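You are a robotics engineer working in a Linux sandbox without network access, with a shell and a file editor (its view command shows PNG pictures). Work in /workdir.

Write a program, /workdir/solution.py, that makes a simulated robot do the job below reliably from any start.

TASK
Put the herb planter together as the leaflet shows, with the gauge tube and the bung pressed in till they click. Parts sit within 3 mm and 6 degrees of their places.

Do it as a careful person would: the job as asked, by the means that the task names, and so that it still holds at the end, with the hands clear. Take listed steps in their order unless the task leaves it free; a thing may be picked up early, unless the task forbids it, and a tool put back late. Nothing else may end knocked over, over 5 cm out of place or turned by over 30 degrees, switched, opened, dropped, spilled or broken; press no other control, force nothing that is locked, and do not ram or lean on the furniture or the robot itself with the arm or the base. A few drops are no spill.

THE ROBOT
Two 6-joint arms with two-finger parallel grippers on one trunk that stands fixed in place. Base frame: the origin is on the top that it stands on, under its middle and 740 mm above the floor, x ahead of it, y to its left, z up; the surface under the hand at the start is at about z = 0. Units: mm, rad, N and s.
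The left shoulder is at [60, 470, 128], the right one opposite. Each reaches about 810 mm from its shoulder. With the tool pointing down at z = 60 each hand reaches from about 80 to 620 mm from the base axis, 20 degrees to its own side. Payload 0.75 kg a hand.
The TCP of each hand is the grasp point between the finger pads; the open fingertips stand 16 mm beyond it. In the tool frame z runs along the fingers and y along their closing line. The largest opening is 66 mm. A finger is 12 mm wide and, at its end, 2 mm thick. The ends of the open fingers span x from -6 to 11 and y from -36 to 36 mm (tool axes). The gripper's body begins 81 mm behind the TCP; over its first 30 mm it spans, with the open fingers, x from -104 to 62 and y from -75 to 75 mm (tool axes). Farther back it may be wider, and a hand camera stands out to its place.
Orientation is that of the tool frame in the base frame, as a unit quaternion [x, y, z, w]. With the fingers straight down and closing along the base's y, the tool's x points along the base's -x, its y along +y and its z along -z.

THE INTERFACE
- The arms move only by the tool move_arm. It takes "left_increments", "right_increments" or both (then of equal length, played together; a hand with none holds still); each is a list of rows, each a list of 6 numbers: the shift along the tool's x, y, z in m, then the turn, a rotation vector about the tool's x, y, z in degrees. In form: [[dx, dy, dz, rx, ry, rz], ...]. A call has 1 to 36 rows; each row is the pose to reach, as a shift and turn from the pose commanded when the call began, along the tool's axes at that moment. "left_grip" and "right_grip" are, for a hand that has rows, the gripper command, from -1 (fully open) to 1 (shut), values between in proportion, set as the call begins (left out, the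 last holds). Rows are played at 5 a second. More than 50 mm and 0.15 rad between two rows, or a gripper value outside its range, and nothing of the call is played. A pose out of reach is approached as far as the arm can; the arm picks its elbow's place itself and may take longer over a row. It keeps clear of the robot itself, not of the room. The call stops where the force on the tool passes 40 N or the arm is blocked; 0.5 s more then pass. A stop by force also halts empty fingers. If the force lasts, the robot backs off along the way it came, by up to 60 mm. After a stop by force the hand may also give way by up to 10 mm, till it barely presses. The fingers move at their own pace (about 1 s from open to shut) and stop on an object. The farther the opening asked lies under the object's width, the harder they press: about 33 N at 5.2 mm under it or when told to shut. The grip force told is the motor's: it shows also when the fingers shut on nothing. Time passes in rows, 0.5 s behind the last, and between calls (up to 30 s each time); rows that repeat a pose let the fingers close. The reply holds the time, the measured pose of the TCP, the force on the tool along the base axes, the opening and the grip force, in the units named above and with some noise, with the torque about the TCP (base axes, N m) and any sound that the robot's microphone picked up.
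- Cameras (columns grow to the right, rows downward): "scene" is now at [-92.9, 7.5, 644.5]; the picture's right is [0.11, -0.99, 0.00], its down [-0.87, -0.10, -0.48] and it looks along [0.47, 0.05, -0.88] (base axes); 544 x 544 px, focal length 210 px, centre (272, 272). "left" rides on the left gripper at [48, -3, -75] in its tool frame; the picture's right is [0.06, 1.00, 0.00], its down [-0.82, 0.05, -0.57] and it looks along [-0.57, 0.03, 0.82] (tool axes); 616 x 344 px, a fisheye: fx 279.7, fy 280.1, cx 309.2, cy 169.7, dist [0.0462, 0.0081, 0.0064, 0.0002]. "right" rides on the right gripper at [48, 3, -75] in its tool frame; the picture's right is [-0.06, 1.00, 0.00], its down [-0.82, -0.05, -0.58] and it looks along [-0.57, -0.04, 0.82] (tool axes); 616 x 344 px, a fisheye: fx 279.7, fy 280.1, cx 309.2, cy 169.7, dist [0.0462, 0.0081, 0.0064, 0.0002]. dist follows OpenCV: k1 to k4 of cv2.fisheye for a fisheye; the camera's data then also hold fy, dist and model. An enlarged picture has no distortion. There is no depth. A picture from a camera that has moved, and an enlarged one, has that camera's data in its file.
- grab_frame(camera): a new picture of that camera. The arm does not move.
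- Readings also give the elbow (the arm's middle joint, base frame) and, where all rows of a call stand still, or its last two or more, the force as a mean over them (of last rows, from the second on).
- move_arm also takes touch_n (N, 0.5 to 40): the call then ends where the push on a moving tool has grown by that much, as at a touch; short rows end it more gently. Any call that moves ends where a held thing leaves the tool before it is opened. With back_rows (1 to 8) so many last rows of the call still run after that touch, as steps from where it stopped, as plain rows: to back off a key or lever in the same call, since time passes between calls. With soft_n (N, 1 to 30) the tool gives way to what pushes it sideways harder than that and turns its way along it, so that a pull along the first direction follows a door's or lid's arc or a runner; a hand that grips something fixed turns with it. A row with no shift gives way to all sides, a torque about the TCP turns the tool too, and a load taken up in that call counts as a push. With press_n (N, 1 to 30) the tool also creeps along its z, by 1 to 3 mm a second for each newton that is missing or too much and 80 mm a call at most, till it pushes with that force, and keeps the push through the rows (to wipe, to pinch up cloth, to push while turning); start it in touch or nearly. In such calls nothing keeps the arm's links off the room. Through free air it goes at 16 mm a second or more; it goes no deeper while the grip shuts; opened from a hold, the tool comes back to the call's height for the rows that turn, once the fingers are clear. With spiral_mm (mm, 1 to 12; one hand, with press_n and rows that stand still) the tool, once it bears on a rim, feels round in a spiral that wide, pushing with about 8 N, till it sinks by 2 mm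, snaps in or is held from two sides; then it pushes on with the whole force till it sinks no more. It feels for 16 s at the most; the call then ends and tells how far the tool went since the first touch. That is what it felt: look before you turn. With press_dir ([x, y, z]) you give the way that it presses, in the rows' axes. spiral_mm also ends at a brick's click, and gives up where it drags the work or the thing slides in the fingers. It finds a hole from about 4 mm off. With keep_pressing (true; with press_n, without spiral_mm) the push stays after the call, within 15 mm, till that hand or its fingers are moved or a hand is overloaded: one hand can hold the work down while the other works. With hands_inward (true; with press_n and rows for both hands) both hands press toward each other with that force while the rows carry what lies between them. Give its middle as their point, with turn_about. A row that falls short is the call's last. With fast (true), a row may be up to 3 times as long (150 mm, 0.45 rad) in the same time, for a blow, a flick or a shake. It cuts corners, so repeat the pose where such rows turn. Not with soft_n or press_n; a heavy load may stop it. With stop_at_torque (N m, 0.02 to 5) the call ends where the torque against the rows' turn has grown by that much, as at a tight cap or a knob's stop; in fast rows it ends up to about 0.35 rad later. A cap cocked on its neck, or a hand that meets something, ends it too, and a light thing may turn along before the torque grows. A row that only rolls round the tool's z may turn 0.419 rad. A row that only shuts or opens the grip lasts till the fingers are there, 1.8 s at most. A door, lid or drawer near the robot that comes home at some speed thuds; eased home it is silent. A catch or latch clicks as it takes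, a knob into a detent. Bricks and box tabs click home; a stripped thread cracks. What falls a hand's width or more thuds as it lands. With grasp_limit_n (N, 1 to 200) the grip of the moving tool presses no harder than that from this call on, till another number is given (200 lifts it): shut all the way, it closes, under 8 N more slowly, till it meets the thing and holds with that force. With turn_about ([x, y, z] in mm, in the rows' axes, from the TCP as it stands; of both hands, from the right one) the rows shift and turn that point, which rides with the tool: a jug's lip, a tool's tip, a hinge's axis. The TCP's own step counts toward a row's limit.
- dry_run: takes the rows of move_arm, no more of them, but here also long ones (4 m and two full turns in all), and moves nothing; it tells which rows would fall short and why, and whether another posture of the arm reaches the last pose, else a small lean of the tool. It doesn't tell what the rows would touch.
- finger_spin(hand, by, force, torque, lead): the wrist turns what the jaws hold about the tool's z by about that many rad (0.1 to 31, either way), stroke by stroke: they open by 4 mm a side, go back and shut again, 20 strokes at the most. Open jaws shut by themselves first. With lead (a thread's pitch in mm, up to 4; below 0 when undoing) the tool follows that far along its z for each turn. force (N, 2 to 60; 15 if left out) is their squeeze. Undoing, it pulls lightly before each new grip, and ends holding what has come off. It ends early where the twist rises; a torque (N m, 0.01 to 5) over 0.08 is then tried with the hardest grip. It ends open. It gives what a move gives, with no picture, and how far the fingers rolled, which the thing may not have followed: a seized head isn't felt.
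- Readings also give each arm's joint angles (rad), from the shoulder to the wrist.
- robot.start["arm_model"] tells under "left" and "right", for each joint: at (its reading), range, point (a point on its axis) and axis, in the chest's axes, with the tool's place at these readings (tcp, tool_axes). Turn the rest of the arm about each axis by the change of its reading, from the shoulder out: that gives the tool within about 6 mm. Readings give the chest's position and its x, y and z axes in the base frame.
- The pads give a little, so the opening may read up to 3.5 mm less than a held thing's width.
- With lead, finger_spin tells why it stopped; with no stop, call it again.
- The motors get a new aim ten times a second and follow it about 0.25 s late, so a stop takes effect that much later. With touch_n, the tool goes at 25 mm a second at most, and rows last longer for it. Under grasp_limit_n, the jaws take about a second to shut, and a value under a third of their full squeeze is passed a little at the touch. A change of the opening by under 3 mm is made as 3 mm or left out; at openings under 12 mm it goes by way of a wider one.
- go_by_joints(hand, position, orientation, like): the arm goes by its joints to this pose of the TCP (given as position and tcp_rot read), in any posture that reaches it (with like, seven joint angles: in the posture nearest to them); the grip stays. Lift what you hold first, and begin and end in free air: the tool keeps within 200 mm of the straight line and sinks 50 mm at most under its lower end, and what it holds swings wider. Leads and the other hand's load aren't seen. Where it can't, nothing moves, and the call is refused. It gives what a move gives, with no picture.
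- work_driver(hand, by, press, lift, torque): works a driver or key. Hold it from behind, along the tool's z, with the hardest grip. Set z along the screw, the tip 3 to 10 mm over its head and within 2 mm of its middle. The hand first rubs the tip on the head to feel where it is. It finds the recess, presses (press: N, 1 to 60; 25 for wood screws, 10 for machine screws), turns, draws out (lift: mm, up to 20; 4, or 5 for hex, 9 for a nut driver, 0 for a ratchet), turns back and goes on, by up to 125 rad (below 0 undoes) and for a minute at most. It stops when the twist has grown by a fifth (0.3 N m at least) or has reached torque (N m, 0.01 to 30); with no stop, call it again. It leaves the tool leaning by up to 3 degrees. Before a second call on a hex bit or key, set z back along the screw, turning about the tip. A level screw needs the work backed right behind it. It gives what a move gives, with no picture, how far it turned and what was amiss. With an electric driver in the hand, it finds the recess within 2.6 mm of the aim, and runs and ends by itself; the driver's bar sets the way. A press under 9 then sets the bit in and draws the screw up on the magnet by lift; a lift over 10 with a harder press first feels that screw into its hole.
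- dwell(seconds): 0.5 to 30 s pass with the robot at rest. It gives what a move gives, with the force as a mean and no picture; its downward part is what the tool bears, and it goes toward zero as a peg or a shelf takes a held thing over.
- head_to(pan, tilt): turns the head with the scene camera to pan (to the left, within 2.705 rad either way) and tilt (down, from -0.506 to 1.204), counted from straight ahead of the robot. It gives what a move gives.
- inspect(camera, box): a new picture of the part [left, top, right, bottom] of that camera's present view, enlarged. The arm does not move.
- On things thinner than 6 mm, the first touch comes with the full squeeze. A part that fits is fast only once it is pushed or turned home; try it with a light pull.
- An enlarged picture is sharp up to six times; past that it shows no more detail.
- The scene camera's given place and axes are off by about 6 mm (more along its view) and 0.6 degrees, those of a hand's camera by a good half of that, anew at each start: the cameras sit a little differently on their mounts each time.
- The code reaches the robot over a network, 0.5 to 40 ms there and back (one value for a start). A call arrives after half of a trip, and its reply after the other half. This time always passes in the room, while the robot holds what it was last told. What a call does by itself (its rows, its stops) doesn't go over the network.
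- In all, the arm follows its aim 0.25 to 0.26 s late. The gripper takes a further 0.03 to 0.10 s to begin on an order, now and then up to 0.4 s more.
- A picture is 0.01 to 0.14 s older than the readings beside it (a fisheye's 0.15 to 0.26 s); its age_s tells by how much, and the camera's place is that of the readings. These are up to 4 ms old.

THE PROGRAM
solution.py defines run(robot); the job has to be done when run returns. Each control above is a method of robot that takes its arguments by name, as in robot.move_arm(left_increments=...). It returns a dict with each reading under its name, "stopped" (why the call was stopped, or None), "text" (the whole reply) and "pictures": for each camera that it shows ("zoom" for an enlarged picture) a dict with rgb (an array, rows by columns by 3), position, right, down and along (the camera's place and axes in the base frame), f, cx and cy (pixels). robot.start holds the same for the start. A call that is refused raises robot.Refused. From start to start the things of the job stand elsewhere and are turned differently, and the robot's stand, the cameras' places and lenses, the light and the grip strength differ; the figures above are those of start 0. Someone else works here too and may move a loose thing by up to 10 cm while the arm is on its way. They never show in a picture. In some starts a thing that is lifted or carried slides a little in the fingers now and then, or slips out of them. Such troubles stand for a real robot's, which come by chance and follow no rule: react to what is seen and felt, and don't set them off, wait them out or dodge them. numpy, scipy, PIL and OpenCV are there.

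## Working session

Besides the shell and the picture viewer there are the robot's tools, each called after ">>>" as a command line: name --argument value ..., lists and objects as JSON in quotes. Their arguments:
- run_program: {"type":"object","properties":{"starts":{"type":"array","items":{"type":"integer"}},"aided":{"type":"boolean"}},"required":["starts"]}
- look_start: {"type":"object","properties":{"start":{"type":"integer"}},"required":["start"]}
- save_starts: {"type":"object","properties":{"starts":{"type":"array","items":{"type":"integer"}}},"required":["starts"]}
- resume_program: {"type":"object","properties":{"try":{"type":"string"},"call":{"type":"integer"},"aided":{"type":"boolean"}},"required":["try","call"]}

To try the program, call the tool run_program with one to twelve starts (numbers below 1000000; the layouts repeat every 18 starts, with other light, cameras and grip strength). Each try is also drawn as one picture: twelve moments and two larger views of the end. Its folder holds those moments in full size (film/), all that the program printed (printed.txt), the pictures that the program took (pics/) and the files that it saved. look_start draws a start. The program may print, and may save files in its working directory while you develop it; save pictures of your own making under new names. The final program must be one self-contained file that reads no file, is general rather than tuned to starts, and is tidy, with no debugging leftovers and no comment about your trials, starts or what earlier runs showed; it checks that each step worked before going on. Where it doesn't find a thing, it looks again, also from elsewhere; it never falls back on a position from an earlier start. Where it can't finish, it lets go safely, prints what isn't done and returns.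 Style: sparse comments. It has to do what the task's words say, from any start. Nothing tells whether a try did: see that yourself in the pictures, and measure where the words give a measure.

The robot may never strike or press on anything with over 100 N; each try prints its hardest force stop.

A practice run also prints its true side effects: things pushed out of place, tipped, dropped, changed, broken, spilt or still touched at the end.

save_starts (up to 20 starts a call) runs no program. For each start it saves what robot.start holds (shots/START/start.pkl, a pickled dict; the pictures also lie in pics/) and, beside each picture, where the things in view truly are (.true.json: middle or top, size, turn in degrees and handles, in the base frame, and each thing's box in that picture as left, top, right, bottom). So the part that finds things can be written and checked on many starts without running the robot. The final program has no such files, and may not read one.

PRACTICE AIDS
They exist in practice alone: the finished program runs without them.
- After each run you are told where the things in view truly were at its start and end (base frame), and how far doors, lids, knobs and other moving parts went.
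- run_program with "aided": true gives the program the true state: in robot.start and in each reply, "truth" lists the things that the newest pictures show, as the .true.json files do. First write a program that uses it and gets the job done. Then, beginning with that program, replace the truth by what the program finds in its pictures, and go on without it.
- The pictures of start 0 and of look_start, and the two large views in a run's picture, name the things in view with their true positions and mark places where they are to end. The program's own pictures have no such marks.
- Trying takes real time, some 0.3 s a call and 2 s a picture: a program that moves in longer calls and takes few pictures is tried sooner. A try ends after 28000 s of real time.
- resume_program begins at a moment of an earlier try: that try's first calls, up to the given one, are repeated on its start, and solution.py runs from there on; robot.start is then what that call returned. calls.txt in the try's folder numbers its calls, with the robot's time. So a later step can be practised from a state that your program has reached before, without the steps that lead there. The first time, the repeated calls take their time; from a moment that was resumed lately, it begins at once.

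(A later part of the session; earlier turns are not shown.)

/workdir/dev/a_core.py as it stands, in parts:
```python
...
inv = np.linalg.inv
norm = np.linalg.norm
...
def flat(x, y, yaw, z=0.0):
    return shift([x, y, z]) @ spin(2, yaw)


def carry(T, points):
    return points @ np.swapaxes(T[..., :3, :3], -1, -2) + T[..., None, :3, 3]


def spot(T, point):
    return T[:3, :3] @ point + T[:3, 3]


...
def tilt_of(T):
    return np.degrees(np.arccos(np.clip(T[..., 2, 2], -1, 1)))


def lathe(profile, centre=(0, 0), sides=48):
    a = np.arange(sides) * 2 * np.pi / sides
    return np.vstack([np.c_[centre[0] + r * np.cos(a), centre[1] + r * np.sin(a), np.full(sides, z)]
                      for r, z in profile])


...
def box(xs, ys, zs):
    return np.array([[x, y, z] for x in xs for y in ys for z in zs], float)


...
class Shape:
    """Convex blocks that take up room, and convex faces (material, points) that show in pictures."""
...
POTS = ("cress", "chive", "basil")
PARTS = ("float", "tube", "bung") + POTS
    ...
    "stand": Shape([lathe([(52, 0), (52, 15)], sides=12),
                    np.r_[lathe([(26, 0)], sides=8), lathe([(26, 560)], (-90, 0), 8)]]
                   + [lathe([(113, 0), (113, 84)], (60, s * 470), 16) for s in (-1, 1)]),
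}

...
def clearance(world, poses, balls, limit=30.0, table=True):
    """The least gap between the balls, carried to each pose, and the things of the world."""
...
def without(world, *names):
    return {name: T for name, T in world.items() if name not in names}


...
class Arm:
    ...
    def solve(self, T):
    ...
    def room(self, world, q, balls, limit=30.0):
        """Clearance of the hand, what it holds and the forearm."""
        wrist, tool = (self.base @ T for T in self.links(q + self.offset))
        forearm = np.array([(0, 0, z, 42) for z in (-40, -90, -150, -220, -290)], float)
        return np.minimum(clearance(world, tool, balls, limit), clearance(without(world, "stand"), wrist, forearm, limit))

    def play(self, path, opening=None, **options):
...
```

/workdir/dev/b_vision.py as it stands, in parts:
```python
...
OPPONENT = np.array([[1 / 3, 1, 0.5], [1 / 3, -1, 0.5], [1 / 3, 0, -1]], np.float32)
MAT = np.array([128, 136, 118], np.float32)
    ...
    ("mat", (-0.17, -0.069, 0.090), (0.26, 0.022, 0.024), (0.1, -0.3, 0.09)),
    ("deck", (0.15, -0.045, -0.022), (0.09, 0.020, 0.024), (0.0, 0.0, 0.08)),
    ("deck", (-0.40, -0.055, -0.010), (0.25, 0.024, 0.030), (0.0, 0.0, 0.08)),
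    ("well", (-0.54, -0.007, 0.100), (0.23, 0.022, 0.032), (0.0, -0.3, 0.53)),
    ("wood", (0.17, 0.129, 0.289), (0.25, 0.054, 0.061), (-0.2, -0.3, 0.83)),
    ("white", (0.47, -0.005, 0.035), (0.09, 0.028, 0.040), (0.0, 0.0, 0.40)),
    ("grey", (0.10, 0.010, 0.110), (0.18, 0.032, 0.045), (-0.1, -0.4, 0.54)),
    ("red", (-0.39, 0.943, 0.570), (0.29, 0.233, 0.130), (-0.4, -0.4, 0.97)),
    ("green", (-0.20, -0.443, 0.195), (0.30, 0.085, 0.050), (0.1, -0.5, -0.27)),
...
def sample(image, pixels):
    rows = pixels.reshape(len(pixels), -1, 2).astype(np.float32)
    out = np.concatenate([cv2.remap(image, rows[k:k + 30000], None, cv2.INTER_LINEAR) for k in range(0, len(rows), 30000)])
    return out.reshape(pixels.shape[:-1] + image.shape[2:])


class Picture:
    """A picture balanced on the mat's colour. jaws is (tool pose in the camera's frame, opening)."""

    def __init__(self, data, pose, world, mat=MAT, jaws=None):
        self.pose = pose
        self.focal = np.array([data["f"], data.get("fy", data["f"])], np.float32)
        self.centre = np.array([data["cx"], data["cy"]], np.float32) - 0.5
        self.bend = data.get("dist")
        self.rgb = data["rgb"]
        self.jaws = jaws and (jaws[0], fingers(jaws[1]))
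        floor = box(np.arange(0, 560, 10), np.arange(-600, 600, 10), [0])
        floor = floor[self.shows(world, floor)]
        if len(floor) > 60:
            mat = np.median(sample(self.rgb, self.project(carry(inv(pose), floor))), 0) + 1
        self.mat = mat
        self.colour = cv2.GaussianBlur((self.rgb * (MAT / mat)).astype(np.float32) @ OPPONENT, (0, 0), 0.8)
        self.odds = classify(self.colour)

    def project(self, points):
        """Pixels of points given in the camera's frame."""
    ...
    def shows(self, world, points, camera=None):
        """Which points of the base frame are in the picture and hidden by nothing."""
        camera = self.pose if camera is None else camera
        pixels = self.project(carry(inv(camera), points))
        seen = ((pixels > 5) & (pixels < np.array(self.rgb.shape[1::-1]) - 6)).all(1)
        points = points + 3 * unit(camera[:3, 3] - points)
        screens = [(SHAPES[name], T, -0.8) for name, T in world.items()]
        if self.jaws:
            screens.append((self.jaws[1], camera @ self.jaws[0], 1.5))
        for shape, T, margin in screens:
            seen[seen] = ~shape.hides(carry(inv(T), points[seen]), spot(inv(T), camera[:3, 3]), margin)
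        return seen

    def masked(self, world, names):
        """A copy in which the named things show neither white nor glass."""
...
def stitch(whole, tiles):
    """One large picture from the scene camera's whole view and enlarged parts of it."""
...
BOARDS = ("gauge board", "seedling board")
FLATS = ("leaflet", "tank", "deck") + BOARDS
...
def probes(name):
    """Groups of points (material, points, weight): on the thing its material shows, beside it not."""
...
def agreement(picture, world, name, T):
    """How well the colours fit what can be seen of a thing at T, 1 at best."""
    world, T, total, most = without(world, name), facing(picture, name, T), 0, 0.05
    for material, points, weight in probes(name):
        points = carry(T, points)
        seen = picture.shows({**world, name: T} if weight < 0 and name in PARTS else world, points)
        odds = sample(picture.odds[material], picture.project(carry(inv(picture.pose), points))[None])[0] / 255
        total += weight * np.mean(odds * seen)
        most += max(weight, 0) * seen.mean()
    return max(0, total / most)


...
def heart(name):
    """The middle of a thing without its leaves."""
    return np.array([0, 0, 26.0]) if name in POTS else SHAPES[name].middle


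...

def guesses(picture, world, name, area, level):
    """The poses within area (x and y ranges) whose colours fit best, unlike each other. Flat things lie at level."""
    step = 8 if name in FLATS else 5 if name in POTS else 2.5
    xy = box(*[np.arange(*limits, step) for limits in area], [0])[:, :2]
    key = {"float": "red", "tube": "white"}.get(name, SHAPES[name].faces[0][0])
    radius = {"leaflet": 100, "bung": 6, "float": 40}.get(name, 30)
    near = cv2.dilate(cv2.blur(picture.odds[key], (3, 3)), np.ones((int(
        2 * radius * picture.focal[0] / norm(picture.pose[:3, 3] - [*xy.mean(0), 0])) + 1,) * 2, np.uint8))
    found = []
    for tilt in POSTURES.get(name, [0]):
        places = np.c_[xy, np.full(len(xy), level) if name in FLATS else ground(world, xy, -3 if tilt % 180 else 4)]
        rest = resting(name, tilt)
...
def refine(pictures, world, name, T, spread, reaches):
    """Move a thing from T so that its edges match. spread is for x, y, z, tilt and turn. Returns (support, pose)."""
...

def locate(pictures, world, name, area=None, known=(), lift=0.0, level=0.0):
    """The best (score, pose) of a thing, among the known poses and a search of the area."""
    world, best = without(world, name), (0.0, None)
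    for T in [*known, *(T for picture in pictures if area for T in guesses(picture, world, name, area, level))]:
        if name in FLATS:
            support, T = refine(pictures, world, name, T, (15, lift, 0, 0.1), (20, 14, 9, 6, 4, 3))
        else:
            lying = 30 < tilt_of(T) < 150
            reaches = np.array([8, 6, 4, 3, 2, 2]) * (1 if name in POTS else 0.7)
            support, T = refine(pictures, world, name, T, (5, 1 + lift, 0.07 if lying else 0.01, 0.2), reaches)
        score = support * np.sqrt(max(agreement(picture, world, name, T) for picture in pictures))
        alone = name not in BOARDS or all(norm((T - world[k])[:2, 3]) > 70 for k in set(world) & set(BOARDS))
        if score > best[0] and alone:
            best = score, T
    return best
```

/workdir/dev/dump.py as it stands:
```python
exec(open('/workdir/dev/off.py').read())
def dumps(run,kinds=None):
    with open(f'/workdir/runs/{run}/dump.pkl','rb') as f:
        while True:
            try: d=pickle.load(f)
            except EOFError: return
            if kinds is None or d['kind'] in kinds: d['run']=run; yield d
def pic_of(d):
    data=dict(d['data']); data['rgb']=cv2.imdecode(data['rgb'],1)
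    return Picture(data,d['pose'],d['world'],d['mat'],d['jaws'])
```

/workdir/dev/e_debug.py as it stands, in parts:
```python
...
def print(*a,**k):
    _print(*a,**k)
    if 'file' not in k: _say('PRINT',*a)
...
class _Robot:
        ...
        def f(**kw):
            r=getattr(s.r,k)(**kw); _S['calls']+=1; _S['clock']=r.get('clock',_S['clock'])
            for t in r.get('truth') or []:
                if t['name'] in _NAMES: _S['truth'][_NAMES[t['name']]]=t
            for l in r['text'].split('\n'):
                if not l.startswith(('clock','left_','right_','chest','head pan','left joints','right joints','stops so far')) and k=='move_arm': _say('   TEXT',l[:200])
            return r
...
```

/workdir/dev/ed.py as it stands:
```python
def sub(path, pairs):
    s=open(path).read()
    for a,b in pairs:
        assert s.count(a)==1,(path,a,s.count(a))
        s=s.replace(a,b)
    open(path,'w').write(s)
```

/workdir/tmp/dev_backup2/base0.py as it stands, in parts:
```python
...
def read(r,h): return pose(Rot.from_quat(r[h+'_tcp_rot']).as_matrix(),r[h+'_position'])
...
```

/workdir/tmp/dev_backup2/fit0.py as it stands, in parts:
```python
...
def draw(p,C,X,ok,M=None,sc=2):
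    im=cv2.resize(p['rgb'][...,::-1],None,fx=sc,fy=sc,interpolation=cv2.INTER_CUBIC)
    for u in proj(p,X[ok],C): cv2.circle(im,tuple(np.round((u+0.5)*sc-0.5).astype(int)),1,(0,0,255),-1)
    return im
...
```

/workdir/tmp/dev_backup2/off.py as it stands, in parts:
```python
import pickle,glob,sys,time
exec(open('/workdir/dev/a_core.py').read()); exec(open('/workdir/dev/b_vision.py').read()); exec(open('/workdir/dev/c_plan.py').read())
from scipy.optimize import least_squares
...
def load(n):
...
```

View /workdir/tmp/m.png

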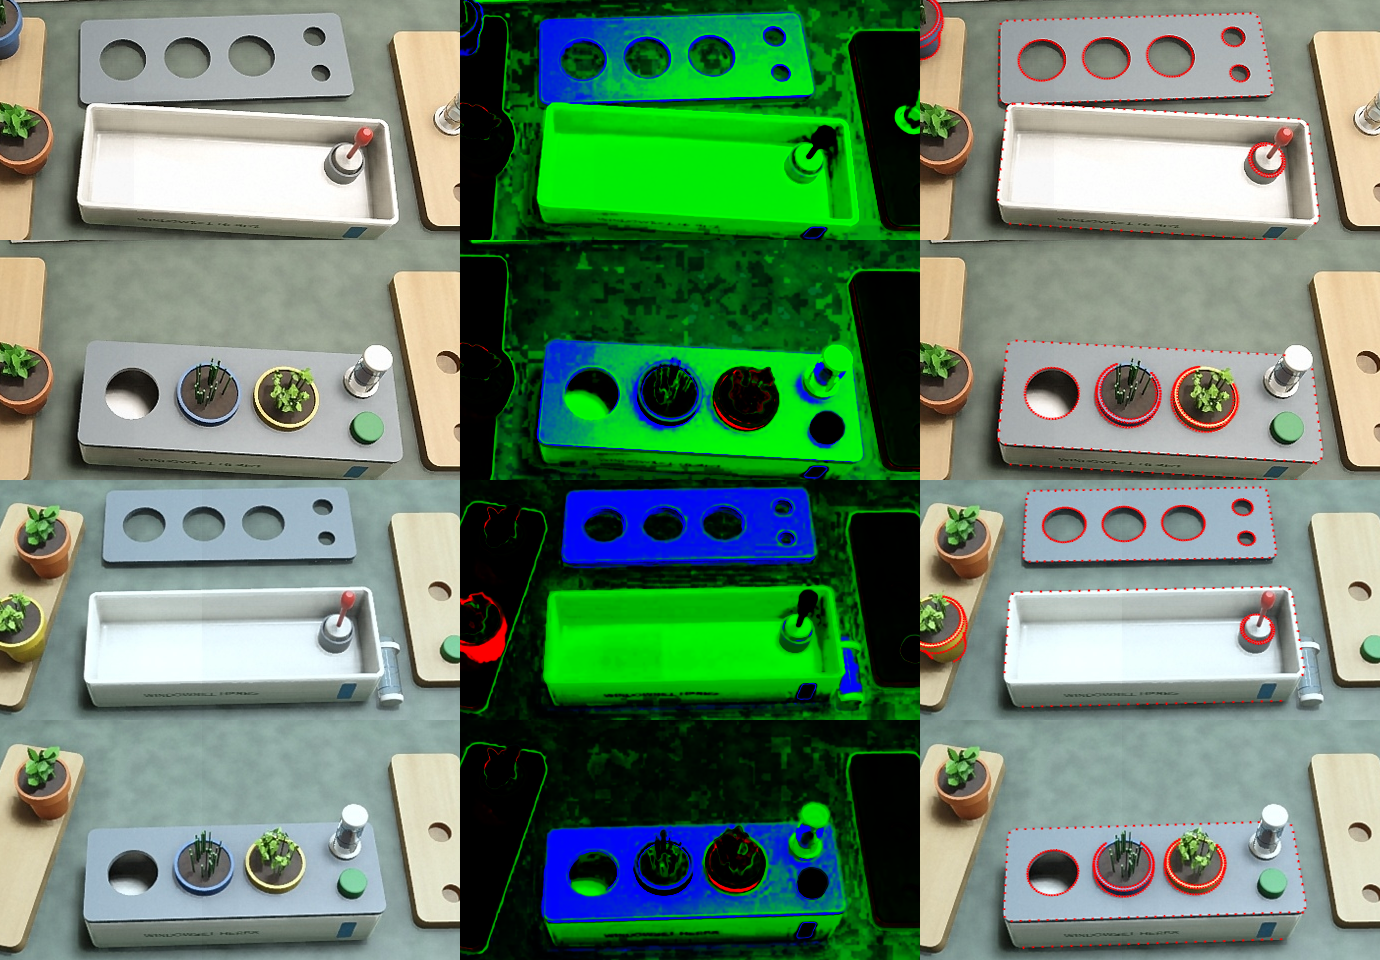

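```bash
cd /workdir && cat > dev/mkset.py <<'EOF'
exec(open('/workdir/dev/dump.py').read())
W=pickle.load(open('tmp/w2.pkl','rb')); S=[]
for n in range(18,36):
    d,tr=load(n); B=pickle.load(open('/workdir/tmp/ba18.pkl' if n<27 else '/workdir/tmp/ba27.pkl','rb'))[n]
    p=d[0]['pics']; data=stitch(p[0],p[1:3]); data['rgb']=cv2.imencode('.png',data['rgb'])[1]
    S.append(dict(run=str(n),data=data,pose=B['scene'],world={**W[n],'stand':np.eye(4)},mat=MAT,jaws=None))
for run in sorted(glob.glob('runs/*/dump.pkl')):
    D=list(dumps(run.split('/')[1],['world']))
    if D: S+=[D[0]]+([D[-1]] if D[-1]['name'] in POTS else [])
pickle.dump(S,open('tmp/scenes.pkl','wb')); print(len(S))
EOF
python3 dev/mkset.py
cat > dev/v2.py <<'EOF'
exec(open('/workdir/dev/dump.py').read())
S=pickle.load(open('tmp/scenes.pkl','rb'))
def field(p,world):
    floor = box(np.arange(-40, 560, 10), np.arange(-560, 560, 10), [0]); floor=floor[p.shows(world,floor)]
    px=p.project(carry(inv(p.pose),floor)); c=np.log(sample(p.rgb,px)+1.0)
    def feat(px):
        u,v=np.moveaxis(px/600-1,-1,0); return np.stack([u*0+1,u,v,u*u,u*v,v*v],-1)
    F=feat(px); r=c-np.median(c,0)
    for k in range(6):
        w=1/(1+(r.mean(1)/0.12)**2+(norm(r-r.mean(1,keepdims=True),axis=1)/0.025)**2)**2
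        co=np.linalg.solve((F.T*w)@F+np.diag([0,1,1,2,2,2]),(F.T*w)@c); r=c-F@co
    return lambda px:np.exp(feat(px)@co)
out={'g':{},'l':{}}
for d in S:
    p=pic_of(d); w=d['world']; f=field(p,w)
    for n,pts in (('deck',probes('deck')[0][1]),('tank',probes('tank')[0][1]),('mat',box(np.arange(60,400,25),np.arange(-350,350,25),[0]))):
        P=pts if n=='mat' else carry(w[n],pts); P=P[p.shows(without(w,n),P)]
        if len(P)<5: continue
        px=p.project(carry(inv(p.pose),P)); rgb=sample(cv2.blur(p.rgb,(3,3)),px).astype(float)
        for k,m in (('g',p.mat),('l',f(px))):
            c=(rgb*MAT/m)@OPPONENT; lv=c[:,:1]+15; t=np.c_[np.log(lv/142),c[:,1:]/lv]; out[k].setdefault(n,[]).append(t)
np.set_printoptions(precision=3)
for k in out:
    for n,v in out[k].items():
        t=np.vstack(v); print(k,n,'med',np.median(t,0),'p5',np.percentile(t,5,0),'p95',np.percentile(t,95,0))
im=np.full((500,1400,3),255,np.uint8)
for j,k in enumerate(out):
    for n,col in (('mat',(0,160,0)),('tank',(0,0,0)),('deck',(255,0,0))):
        for t in np.vstack(out[k][n])[::(5 if n=='mat' else 1)]:
            cv2.circle(im,(int(350+700*j+t[1]*2500),int(330-t[2]*1500)),1,col,-1)
cv2.imwrite('tmp/m.png',im)
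EOF
python3 dev/v2.py
cat > dev/v3.py <<'EOF'
exec(open('/workdir/dev/dump.py').read())
for run in sys.argv[1:]:
  for d in dumps(run,['held']):
    n=d['name']; t=d['truth'].get(n)
    if t and n!='deck':
        c=lambda T: spot(T,np.array([0,0,t['size'][2]/2]))-t['centre']
        print(run[-2:],n,'true tilt',t['tilt'],'prior %.1f est %.1f'%(tilt_of(d['T0']),tilt_of(d['T'])),c(d['T0']).round(1),c(d['T']).round(1))
EOF
python3 dev/v3.py 016_start41 016_start45 016_start42
```

```text
25
g deck med [ 0.223 -0.033 -0.022] p5 [ 0.128 -0.055 -0.047] p95 [ 0.365 -0.007  0.009]
g tank med [0.495 0.03  0.074] p5 [ 0.049 -0.013 -0.004] p95 [0.701 0.065 0.13 ]
g mat med [ 0.044 -0.056  0.089] p5 [-0.308 -0.093  0.068] p95 [ 0.186 -0.02   0.118]
l deck med [ 0.166 -0.027 -0.011] p5 [ 0.121 -0.037 -0.033] p95 [ 0.223 -0.014  0.023]
l tank med [0.439 0.032 0.085] p5 [-0.055 -0.005  0.019] p95 [0.612 0.056 0.142]
l mat med [-0.006 -0.055  0.099] p5 [-0.346 -0.071  0.087] p95 [ 0.062 -0.028  0.121]
41 float true tilt 0 prior 0.2 est 0.5 [-2.5 -0.7 -0.7] [-3.9  0.3  0.4]
41 tube true tilt 1 prior 0.1 est 0.2 [-4.1  0.3 -0.9] [-4.2  0.3 -0.9]
41 tube true tilt 1 prior 0.2 est 0.3 [-3.5  0.4 -0.2] [-3.3  0.3  0.2]
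41 bung true tilt 0 prior 0.1 est 2.4 [-3.7  0.4 -0. ] [-4.1  0.2  0.3]
41 cress true tilt 1 prior 0.3 est 0.6 [-3.3  0.3  0.2] [-3.3  0.2 -0.1]
41 chive true tilt 1 prior 0.7 est 1.4 [-3.7  0.5  0.3] [-3.7  0.3  0.3]
41 basil true tilt 1 prior 0.4 est 2.3 [-3.4 -0.1 -1.4] [-3.   0.6 -0.4]
45 float true tilt 0 prior 0.4 est 0.3 [ 2.2 -0.   0. ] [ 2.3 -0.1 -0. ]
45 float true tilt 0 prior 0.5 est 0.6 [2.9 0.  1.4] [2.8 0.1 1.4]
45 tube true tilt 1 prior 0.3 est 0.5 [ 2.4  0.8 -0.3] [ 2.8  0.8 -1.1]
45 tube true tilt 1 prior 0.1 est 0.3 [ 4.1 -0.5  2.9] [ 4.1 -0.5  1.8]
45 bung true tilt 0 prior 0.1 est 7.3 [ 3.9 -0.2  0.3] [ 2.5 -0.5  1.7]
45 cress true tilt 0 prior 0.3 est 1.6 [ 2.5 -0.4 -2. ] [ 2.7 -0.5 -0.4]
45 chive true tilt 1 prior 0.2 est 2.8 [ 3.2 -0.2  0.8] [ 3.1 -0.4  1.1]
45 basil true tilt 1 prior 0.2 est 1.5 [ 2.9 -1.  -3. ] [ 3.1 -0.9 -1.4]
42 float true tilt 0 prior 0.1 est 0.2 [-3.5 -0.2  1.3] [-2.9  0.7  2.7]
42 float true tilt 1 prior 0.5 est 0.6 [-4.4  0.5  0.5] [-4.4  0.9  0.7]
42 tube true tilt 1 prior 0.2 est 0.3 [-3.3  0.7  0.7] [-3.3  0.5  0.8]
42 bung true tilt 1 prior 0.7 est 1.2 [-3.7  0.2  0.9] [-3.8  0.6  0.6]
42 bung true tilt 1 prior 0.3 est 2.8 [-4.3  0.3 -0.1] [-4.6  0.4  0.5]
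42 cress true tilt 1 prior 1.1 est 2.5 [-3.3  1.3  0.1] [-3.3  1.1 -0.1]
42 chive true tilt 0 prior 0.1 est 0.4 [-3.6  0.2  0.2] [-3.8  0.3  0.4]
42 basil true tilt 1 prior 0.1 est 0.4 [-4.2  0.8 -4.5] [-4.   0.6 -0.5]
```

View /workdir/tmp/m.png

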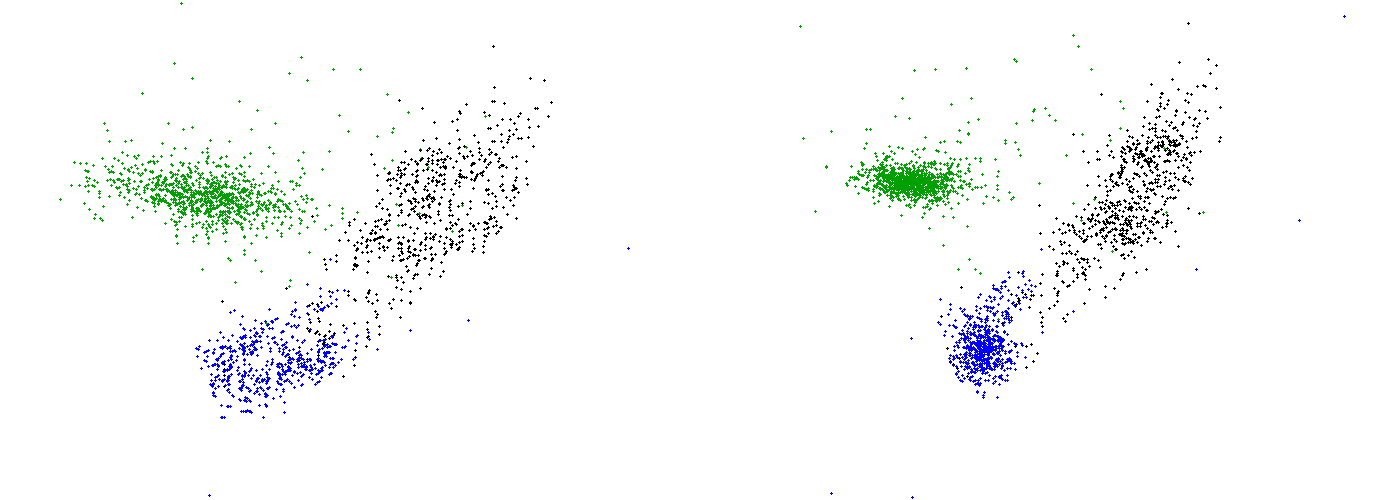

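```bash
cd /workdir && python3 - <<'EOF'
exec(open('/workdir/dev/ed.py').read())
sub('/workdir/dev/a_core.py',[
("""                    np.r_[lathe([(26, 0)], sides=8), lathe([(26, 560)], (-90, 0), 8)]]
                   + [lathe([(113, 0), (113, 84)], (60, s * 470), 16) for s in (-1, 1)]),
""","""                    np.r_[lathe([(26, 0)], sides=8), lathe([(26, 560)], (-90, 0), 8)]]),
    "shoulders": Shape([lathe([(113, 0), (113, 84)], (60, s * 470), 16) for s in (-1, 1)]),
"""),
('''clearance(without(world, "stand"), wrist, forearm, limit))''','''
                          clearance(without(world, "shoulders"), wrist, forearm, limit))'''),
("clearance(world, tool, balls, limit), \n","clearance(world, tool, balls, limit),\n"),
])
sub('/workdir/dev/b_vision.py',[
("""    ("deck", (0.15, -0.045, -0.022), (0.09, 0.020, 0.024), (0.0, 0.0, 0.08)),
""","""    ("mat", (0.0, -0.055, 0.099), (0.08, 0.014, 0.014), (0.0, 0.0, 0.0)),
    ("deck", (0.16, -0.034, -0.012), (0.08, 0.019, 0.026), (0.0, 0.0, 0.3)),
"""),
("""    ("white", (0.47, -0.005, 0.035), (0.09, 0.028, 0.040), (0.0, 0.0, 0.40)),
    ("grey", (0.10, 0.010, 0.110), (0.18, 0.032, 0.045), (-0.1, -0.4, 0.54)),
""","""    ("white", (0.47, 0.005, 0.050), (0.10, 0.028, 0.042), (0.0, 0.0, 0.50)),
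    ("grey", (0.10, 0.020, 0.115), (0.18, 0.028, 0.040), (-0.1, -0.4, 0.54)),
"""),
("""class Picture:
""","""def shading(pixels, colours, size):
    \"\"\"The mat's colour all over a picture: a smooth fit to samples that mostly show it.\"\"\"
    def terms(points):
        u, v = np.moveaxis(2 * points / size - 1, -1, 0)
        return np.stack([np.ones_like(u), u, v, u * u, u * v, v * v], -1)

    rows, logs = terms(pixels), np.log(colours + 1.0)
    miss = logs - np.median(logs, 0)
    for _ in range(6):
        level = miss.mean(1)
        weight = (1 + (level / 0.12) ** 2 + (norm(miss - level[:, None], axis=1) / 0.025) ** 2) ** -2
        fit = np.linalg.solve((rows.T * weight) @ rows + np.diag([0, 1, 1, 2, 2, 2]), (rows.T * weight) @ logs)
        miss = logs - rows @ fit
    grid = np.stack(np.meshgrid(*(np.linspace(0, side, 60) for side in size)), -1)
    return cv2.resize(np.exp(terms(grid) @ fit).astype(np.float32), size)


class Picture:
"""),
("""        floor = box(np.arange(0, 560, 10), np.arange(-600, 600, 10), [0])
        floor = floor[self.shows(world, floor)]
        if len(floor) > 60:
            mat = np.median(sample(self.rgb, self.project(carry(inv(pose), floor))), 0) + 1
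        self.mat = mat
""","""        floor = box(np.arange(-20, 560, 10), np.arange(-560, 560, 10), [0])
        floor = self.project(carry(inv(pose), floor[self.shows(world, floor)]))
        self.mat = mat = np.median(sample(self.rgb, floor), 0) + 1 if len(floor) > 60 else mat
        if not jaws:
            mat = shading(floor, sample(self.rgb, floor), self.rgb.shape[1::-1])
"""),
("""for name, T in world.items()]
        if self.jaws:""","""for name, T in world.items() if name != "shoulders"]
        if self.jaws:"""),
("if weight < 0 and name in PARTS else world","if weight < 0 else world"),
])
s=open('/workdir/dev/b_vision.py').read()
s=s[:s.index('def locate(')]+'''def locate(pictures, world, name, starts, rough=True, lift=0.0):
    """The best (score, pose) of a thing that lies near one of the starts, and up to about lift above or below it."""
    world, best = without(world, name), (0.0, None)
    for T in starts:
        if name in FLATS:
            spread, reaches = (15, lift, lift / 100 * (name == "deck"), 0.1), np.array([20, 14, 9, 6, 4, 3])
        else:
            spread = 5, 0.7 + lift, 0.07 if lift or 30 < tilt_of(T) < 150 else 0.01, 0.2
            reaches = np.array([8, 6, 4, 3, 2, 2]) * (1 if name in POTS else 0.7)
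        support, T = refine(pictures, world, name, T, spread, reaches[0 if rough else -3:])
        score = support * np.sqrt(max(agreement(picture, world, name, T) for picture in pictures))
        alone = name not in BOARDS or all(norm((T - world[k])[:2, 3]) > 70 for k in set(world) & set(BOARDS))
        if score > best[0] and alone:
            best = score, T
    return best
'''
open('/workdir/dev/b_vision.py','w').write(s)
sub('/workdir/dev/b_vision.py',[
("def guesses(picture, world, name, area, level):","def guesses(picture, world, name, area, level=0.0):"),
("""    step = 8 if name in FLATS else 5 if name in POTS else 2.5
""","""    world, step = without(world, name), 8 if name in FLATS else 5 if name in POTS else 2.5
"""),
])
EOF
cat > dev/v4.py <<'EOF'
exec(open('/workdir/dev/dump.py').read())
S=pickle.load(open('tmp/scenes.pkl','rb'))
N=FLATS+POTS+('float','tube','bung'); print(' '*12,' '.join(f'{n[:9]:9s}' for n in N))
for d in S:
    p=pic_of(d); w=d['world']; out=[]
    for n in N:
        s,T=refine([p],without(w,n),n,w[n],(5,0,0,0.01),(6,4,3) if n in FLATS else np.array([3,2,2])*(1 if n in POTS else 0.7)); a=agreement(p,w,n,T); out.append(f"{s*np.sqrt(a):.2f}({a*100:3.0f})")
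    print(f"{d['run']:12s}",' '.join(out))
EOF
python3 dev/v4.py
```

```text
             leaflet   tank      deck      gauge boa seedling  cress     chive     basil     float     tube      bung     
18           0.37( 79) 0.47( 59) 0.83( 89) 0.83( 91) 0.76( 80) 0.71( 71) 0.59( 63) 0.72( 76) 0.62( 90) 0.55( 75) 0.79( 91)
19           0.37( 71) 0.47( 49) 0.85( 94) 0.85( 94) 0.82( 92) 0.64( 87) 0.65( 66) 0.65( 72) 0.62( 69) 0.57( 88) 0.62( 94)
20           0.31( 74) 0.50( 53) 0.84( 91) 0.82( 90) 0.78( 86) 0.67( 79) 0.53( 67) 0.61( 85) 0.70( 82) 0.55( 67) 0.65( 94)
21           0.37( 79) 0.49( 58) 0.85( 93) 0.85( 94) 0.75( 81) 0.72( 78) 0.64( 69) 0.66( 77) 0.67( 90) 0.57( 70) 0.79( 91)
22           0.46( 78) 0.52( 67) 0.83( 91) 0.70( 66) 0.82( 92) 0.69( 80) 0.61( 79) 0.71( 84) 0.66( 69) 0.56( 73) 0.65( 86)
23           0.38( 74) 0.45( 48) 0.85( 93) 0.81( 88) 0.83( 93) 0.66( 75) 0.61( 70) 0.55( 75) 0.58( 65) 0.60( 78) 0.66( 85)
24           0.46( 75) 0.53( 65) 0.81( 86) 0.82( 91) 0.75( 92) 0.61( 75) 0.59( 64) 0.71( 86) 0.08( 30) 0.57( 72) 0.74( 93)
25           0.43( 74) 0.48( 48) 0.83( 94) 0.74( 77) 0.78( 81) 0.65( 75) 0.62( 76) 0.55( 80) 0.67( 69) 0.49( 62) 0.75( 93)
26           0.44( 74) 0.51( 49) 0.85( 94) 0.77( 81) 0.66( 84) 0.64( 73) 0.66( 65) 0.63( 82) 0.73( 85) 0.59( 72) 0.67( 94)
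27           0.39( 75) 0.47( 55) 0.83( 93) 0.84( 93) 0.77( 87) 0.64( 74) 0.23( 44) 0.50( 76) 0.59( 88) 0.48( 78) 0.80( 91)
28           0.38( 79) 0.52( 58) 0.86( 94) 0.84( 94) 0.80( 86) 0.72( 76) 0.62( 76) 0.70( 84) 0.58( 64) 0.61( 72) 0.79( 94)
29           0.43( 74) 0.48( 55) 0.82( 90) 0.84( 94) 0.82( 91) 0.73( 76) 0.57( 80) 0.75( 86) 0.56( 62) 0.59( 80) 0.80( 91)
30           0.44( 74) 0.47( 51) 0.81( 90) 0.82( 89) 0.77( 81) 0.62( 84) 0.61( 70) 0.69( 82) 0.68( 91) 0.53( 84) 0.80( 91)
31           0.30( 77) 0.52( 55) 0.86( 94) 0.82( 91) 0.66( 61) 0.69( 77) 0.53( 61) 0.70( 77) 0.49( 53) 0.56( 82) 0.72( 93)
32           0.47( 75) 0.55( 61) 0.85( 94) 0.79( 85) 0.79( 85) 0.68( 73) 0.62( 66) 0.66( 77) 0.59( 67) 0.59( 68) 0.80( 91)
33           0.43( 74) 0.50( 59) 0.85( 94) 0.81( 90) 0.78( 91) 0.73( 80) 0.53( 76) 0.61( 75) 0.62( 67) 0.53( 69) 0.64( 89)
34           0.38( 65) 0.52( 61) 0.85( 93) 0.81( 87) 0.81( 88) 0.63( 73) 0.60( 69) 0.62( 79) 0.65( 68) 0.58( 71) 0.80( 91)
35           0.44( 75) 0.50( 58) 0.85( 93) 0.78( 84) 0.77( 82) 0.75( 80) 0.66( 71) 0.75( 88) 0.57( 65) 0.66( 81) 0.78( 94)
016_start40  0.50( 73) 0.47( 64) 0.82( 90) 0.82( 88) 0.83( 91) 0.74( 79) 0.62( 82) 0.72( 82) 0.62( 66) 0.58( 86) 0.56( 84)
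016_start41  0.45( 71) 0.46( 44) 0.85( 93) 0.83( 90) 0.82( 90) 0.65( 76) 0.53( 71) 0.58( 75) 0.56( 63) 0.58( 78) 0.63( 80)
016_start41  0.46( 71) 0.00(  0) 0.81( 88) 0.84( 92) 0.85( 94) 0.43( 45) 0.52( 62) 0.58( 74) 0.00(  0) 0.58( 64) 0.79( 91)
016_start42  0.41( 76) 0.46( 50) 0.82( 88) 0.83( 92) 0.75( 92) 0.53( 75) 0.55( 63) 0.57( 74) 0.70( 90) 0.53( 56) 0.66( 94)
016_start42  0.41( 74) 0.00(  0) 0.78( 83) 0.85( 93) 0.77( 94) 0.38( 37) 0.35( 30) 0.57( 75) 0.00(  0) 0.54( 63) 0.78( 90)
016_start45  0.39( 75) 0.41( 47) 0.82( 89) 0.84( 93) 0.76( 87) 0.60( 75) 0.61( 75) 0.51( 78) 0.61( 87) 0.49( 68) 0.79( 90)
016_start45  0.38( 74) 0.00(  0) 0.79( 86) 0.85( 92) 0.80( 91) 0.38( 48) 0.47( 55) 0.52( 78) 0.00(  0) 0.53( 62) 0.78( 90)
```

```bash
cd /workdir && cat > dev/v5.py <<'EOF'
exec(open('/workdir/dev/dump.py').read())
for run in sys.argv[1:]:
  for d in dumps(run,['base']):
    if d['jaws'] is not None: continue
    p=pic_of(d); w=d['world']; t=d['truth']['tank']; T=d['T0']
    sc=p.masked(w,['deck'])
    s0,T0=refine([sc],without(w,'tank'),'tank',T,(15,0,0,0.1),(6,4,3)); a0=agreement(sc,w,'tank',T0)
    G=guesses(sc,w,'tank',[(c-120,c+120) for c in T[:2,3]]); out=[]
    for g in G:
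        s,Tg=refine([sc],without(w,'tank'),'tank',g,(15,0,0,0.1),(20,14,9,6,4,3)); out.append(f"{s:.2f}/{agreement(sc,w,'tank',Tg):.2f}@{norm(Tg[:2,3]-t['centre'][:2]):.0f}")
    print(run,f"known {s0:.2f}/{a0:.2f}@{norm(T0[:2,3]-t['centre'][:2]):.0f} |",' '.join(out))
    if norm(T[:2,3]-t['centre'][:2])<8:
        rng=np.random.default_rng(0); o=[]
        for k in range(14):
            a=rng.uniform(0,6.3); r=rng.uniform(15,90); F=T@flat(r*np.cos(a),r*np.sin(a),rng.normal()*0.1) if k>3 else T@flat((-60,-20,20,60)[k],0,0)
            s,Tg=refine([sc],without(w,'tank'),'tank',F,(15,0,0,0.1),(6,4,3)); o.append(f"{s:.2f}/{agreement(sc,w,'tank',Tg):.2f}")
        print('    wrong',' '.join(o))
EOF
python3 dev/v5.py 016_start40 016_start41 016_start42 016_start45
cat > dev/v6.py <<'EOF'
exec(open('/workdir/dev/dump.py').read())
S=pickle.load(open('tmp/scenes.pkl','rb')); ims=[]
for run,n in (('24','float'),('27','chive')):
    d=[d for d in S if d['run']==run][0]; p=pic_of(d); w=d['world']
    s,T=locate([p],w,n,guesses(p,w,n,((-20,560),(-480,480)))); print(run,n,s,T[:3,3],w[n][:3,3])
    u=p.project(carry(inv(p.pose),spot(T,heart(n))[None]))[0].astype(int)*3
    for ww in (w,{**w,n:T}): ims.append(draw(p,ww,[n],3)[u[1]-180:u[1]+180,u[0]-180:u[0]+180])
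grid(ims,4,'tmp/m.png')
EOF
python3 dev/v6.py
```

```text
016_start40 known 0.61/0.15@1 | 0.17/0.05@64 0.17/0.05@56 0.22/0.05@79 0.17/0.22@74 0.19/0.19@74
    wrong 0.35/0.07 0.50/0.14 0.41/0.05 0.22/0.14 0.16/0.00 0.13/0.08 0.16/0.00 0.21/0.20 0.33/0.10 0.17/0.02 0.13/0.13 0.20/0.00 0.16/0.00 0.28/0.00
016_start40 known 0.56/0.00@101 | 0.63/0.59@1 0.27/0.46@50 0.26/0.40@75 0.34/0.42@50 0.23/0.31@13
016_start40 known 0.46/0.26@1 | 0.21/0.04@59 0.17/0.28@75 0.25/0.23@71 0.15/0.15@71 0.19/0.27@92
    wrong 0.23/0.13 0.35/0.25 0.30/0.12 0.17/0.20 0.10/0.00 0.12/0.10 0.22/0.00 0.20/0.17 0.26/0.01 0.16/0.00 0.11/0.17 0.15/0.00 0.19/0.03 0.17/0.00
016_start40 known 0.36/0.02@670 | 0.17/0.13@623 0.12/0.24@630 0.21/0.16@619 0.13/0.18@610 0.14/0.20@617
016_start41 known 0.77/0.00@3 | 0.15/0.28@52 0.16/0.19@22 0.12/0.18@59 0.77/0.00@3 0.14/0.12@63
    wrong 0.46/0.00 0.63/0.06 0.65/0.00 0.31/0.00 0.16/0.00 0.20/0.04 0.21/0.04 0.21/0.03 0.39/0.00 0.14/0.00 0.12/0.00 0.14/0.03 0.16/0.10 0.23/0.00
016_start41 known 0.14/0.00@354 | 
016_start41 known 0.78/0.00@3 | 0.09/0.25@61 0.14/0.31@51 0.15/0.19@22 0.78/0.00@3 0.17/0.22@36
    wrong 0.45/0.00 0.60/0.04 0.66/0.00 0.31/0.00 0.14/0.00 0.21/0.00 0.20/0.08 0.17/0.08 0.38/0.00 0.09/0.00 0.17/0.00 0.14/0.00 0.12/0.00 0.13/0.00
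016_start42 known 0.63/0.19@4 | 0.18/0.13@77 0.35/0.25@36 0.24/0.00@69 0.17/0.28@48 0.25/0.10@43
    wrong 0.41/0.14 0.46/0.22 0.53/0.18 0.31/0.04 0.20/0.00 0.17/0.12 0.23/0.05 0.16/0.24 0.37/0.19 0.19/0.00 0.15/0.05 0.24/0.00 0.17/0.00 0.11/0.00
016_start45 known 0.78/0.13@2 | 0.16/0.24@47 0.20/0.28@27 0.19/0.13@17 0.15/0.06@74 0.12/0.24@33
    wrong 0.48/0.06 0.61/0.16 0.62/0.00 0.38/0.10 0.19/0.00 0.20/0.05 0.19/0.00 0.22/0.06 0.38/0.10 0.09/0.00 0.10/0.00 0.16/0.03 0.17/0.00 0.22/0.00
24 float 0.7238204615960357 [ 273.61 -240.26   19.49] [ 290.57 -238.39    9.95]
27 chive 0.6485606281766524 [395.09 270.94  17.63] [443.2  325.74  -0.67]
```

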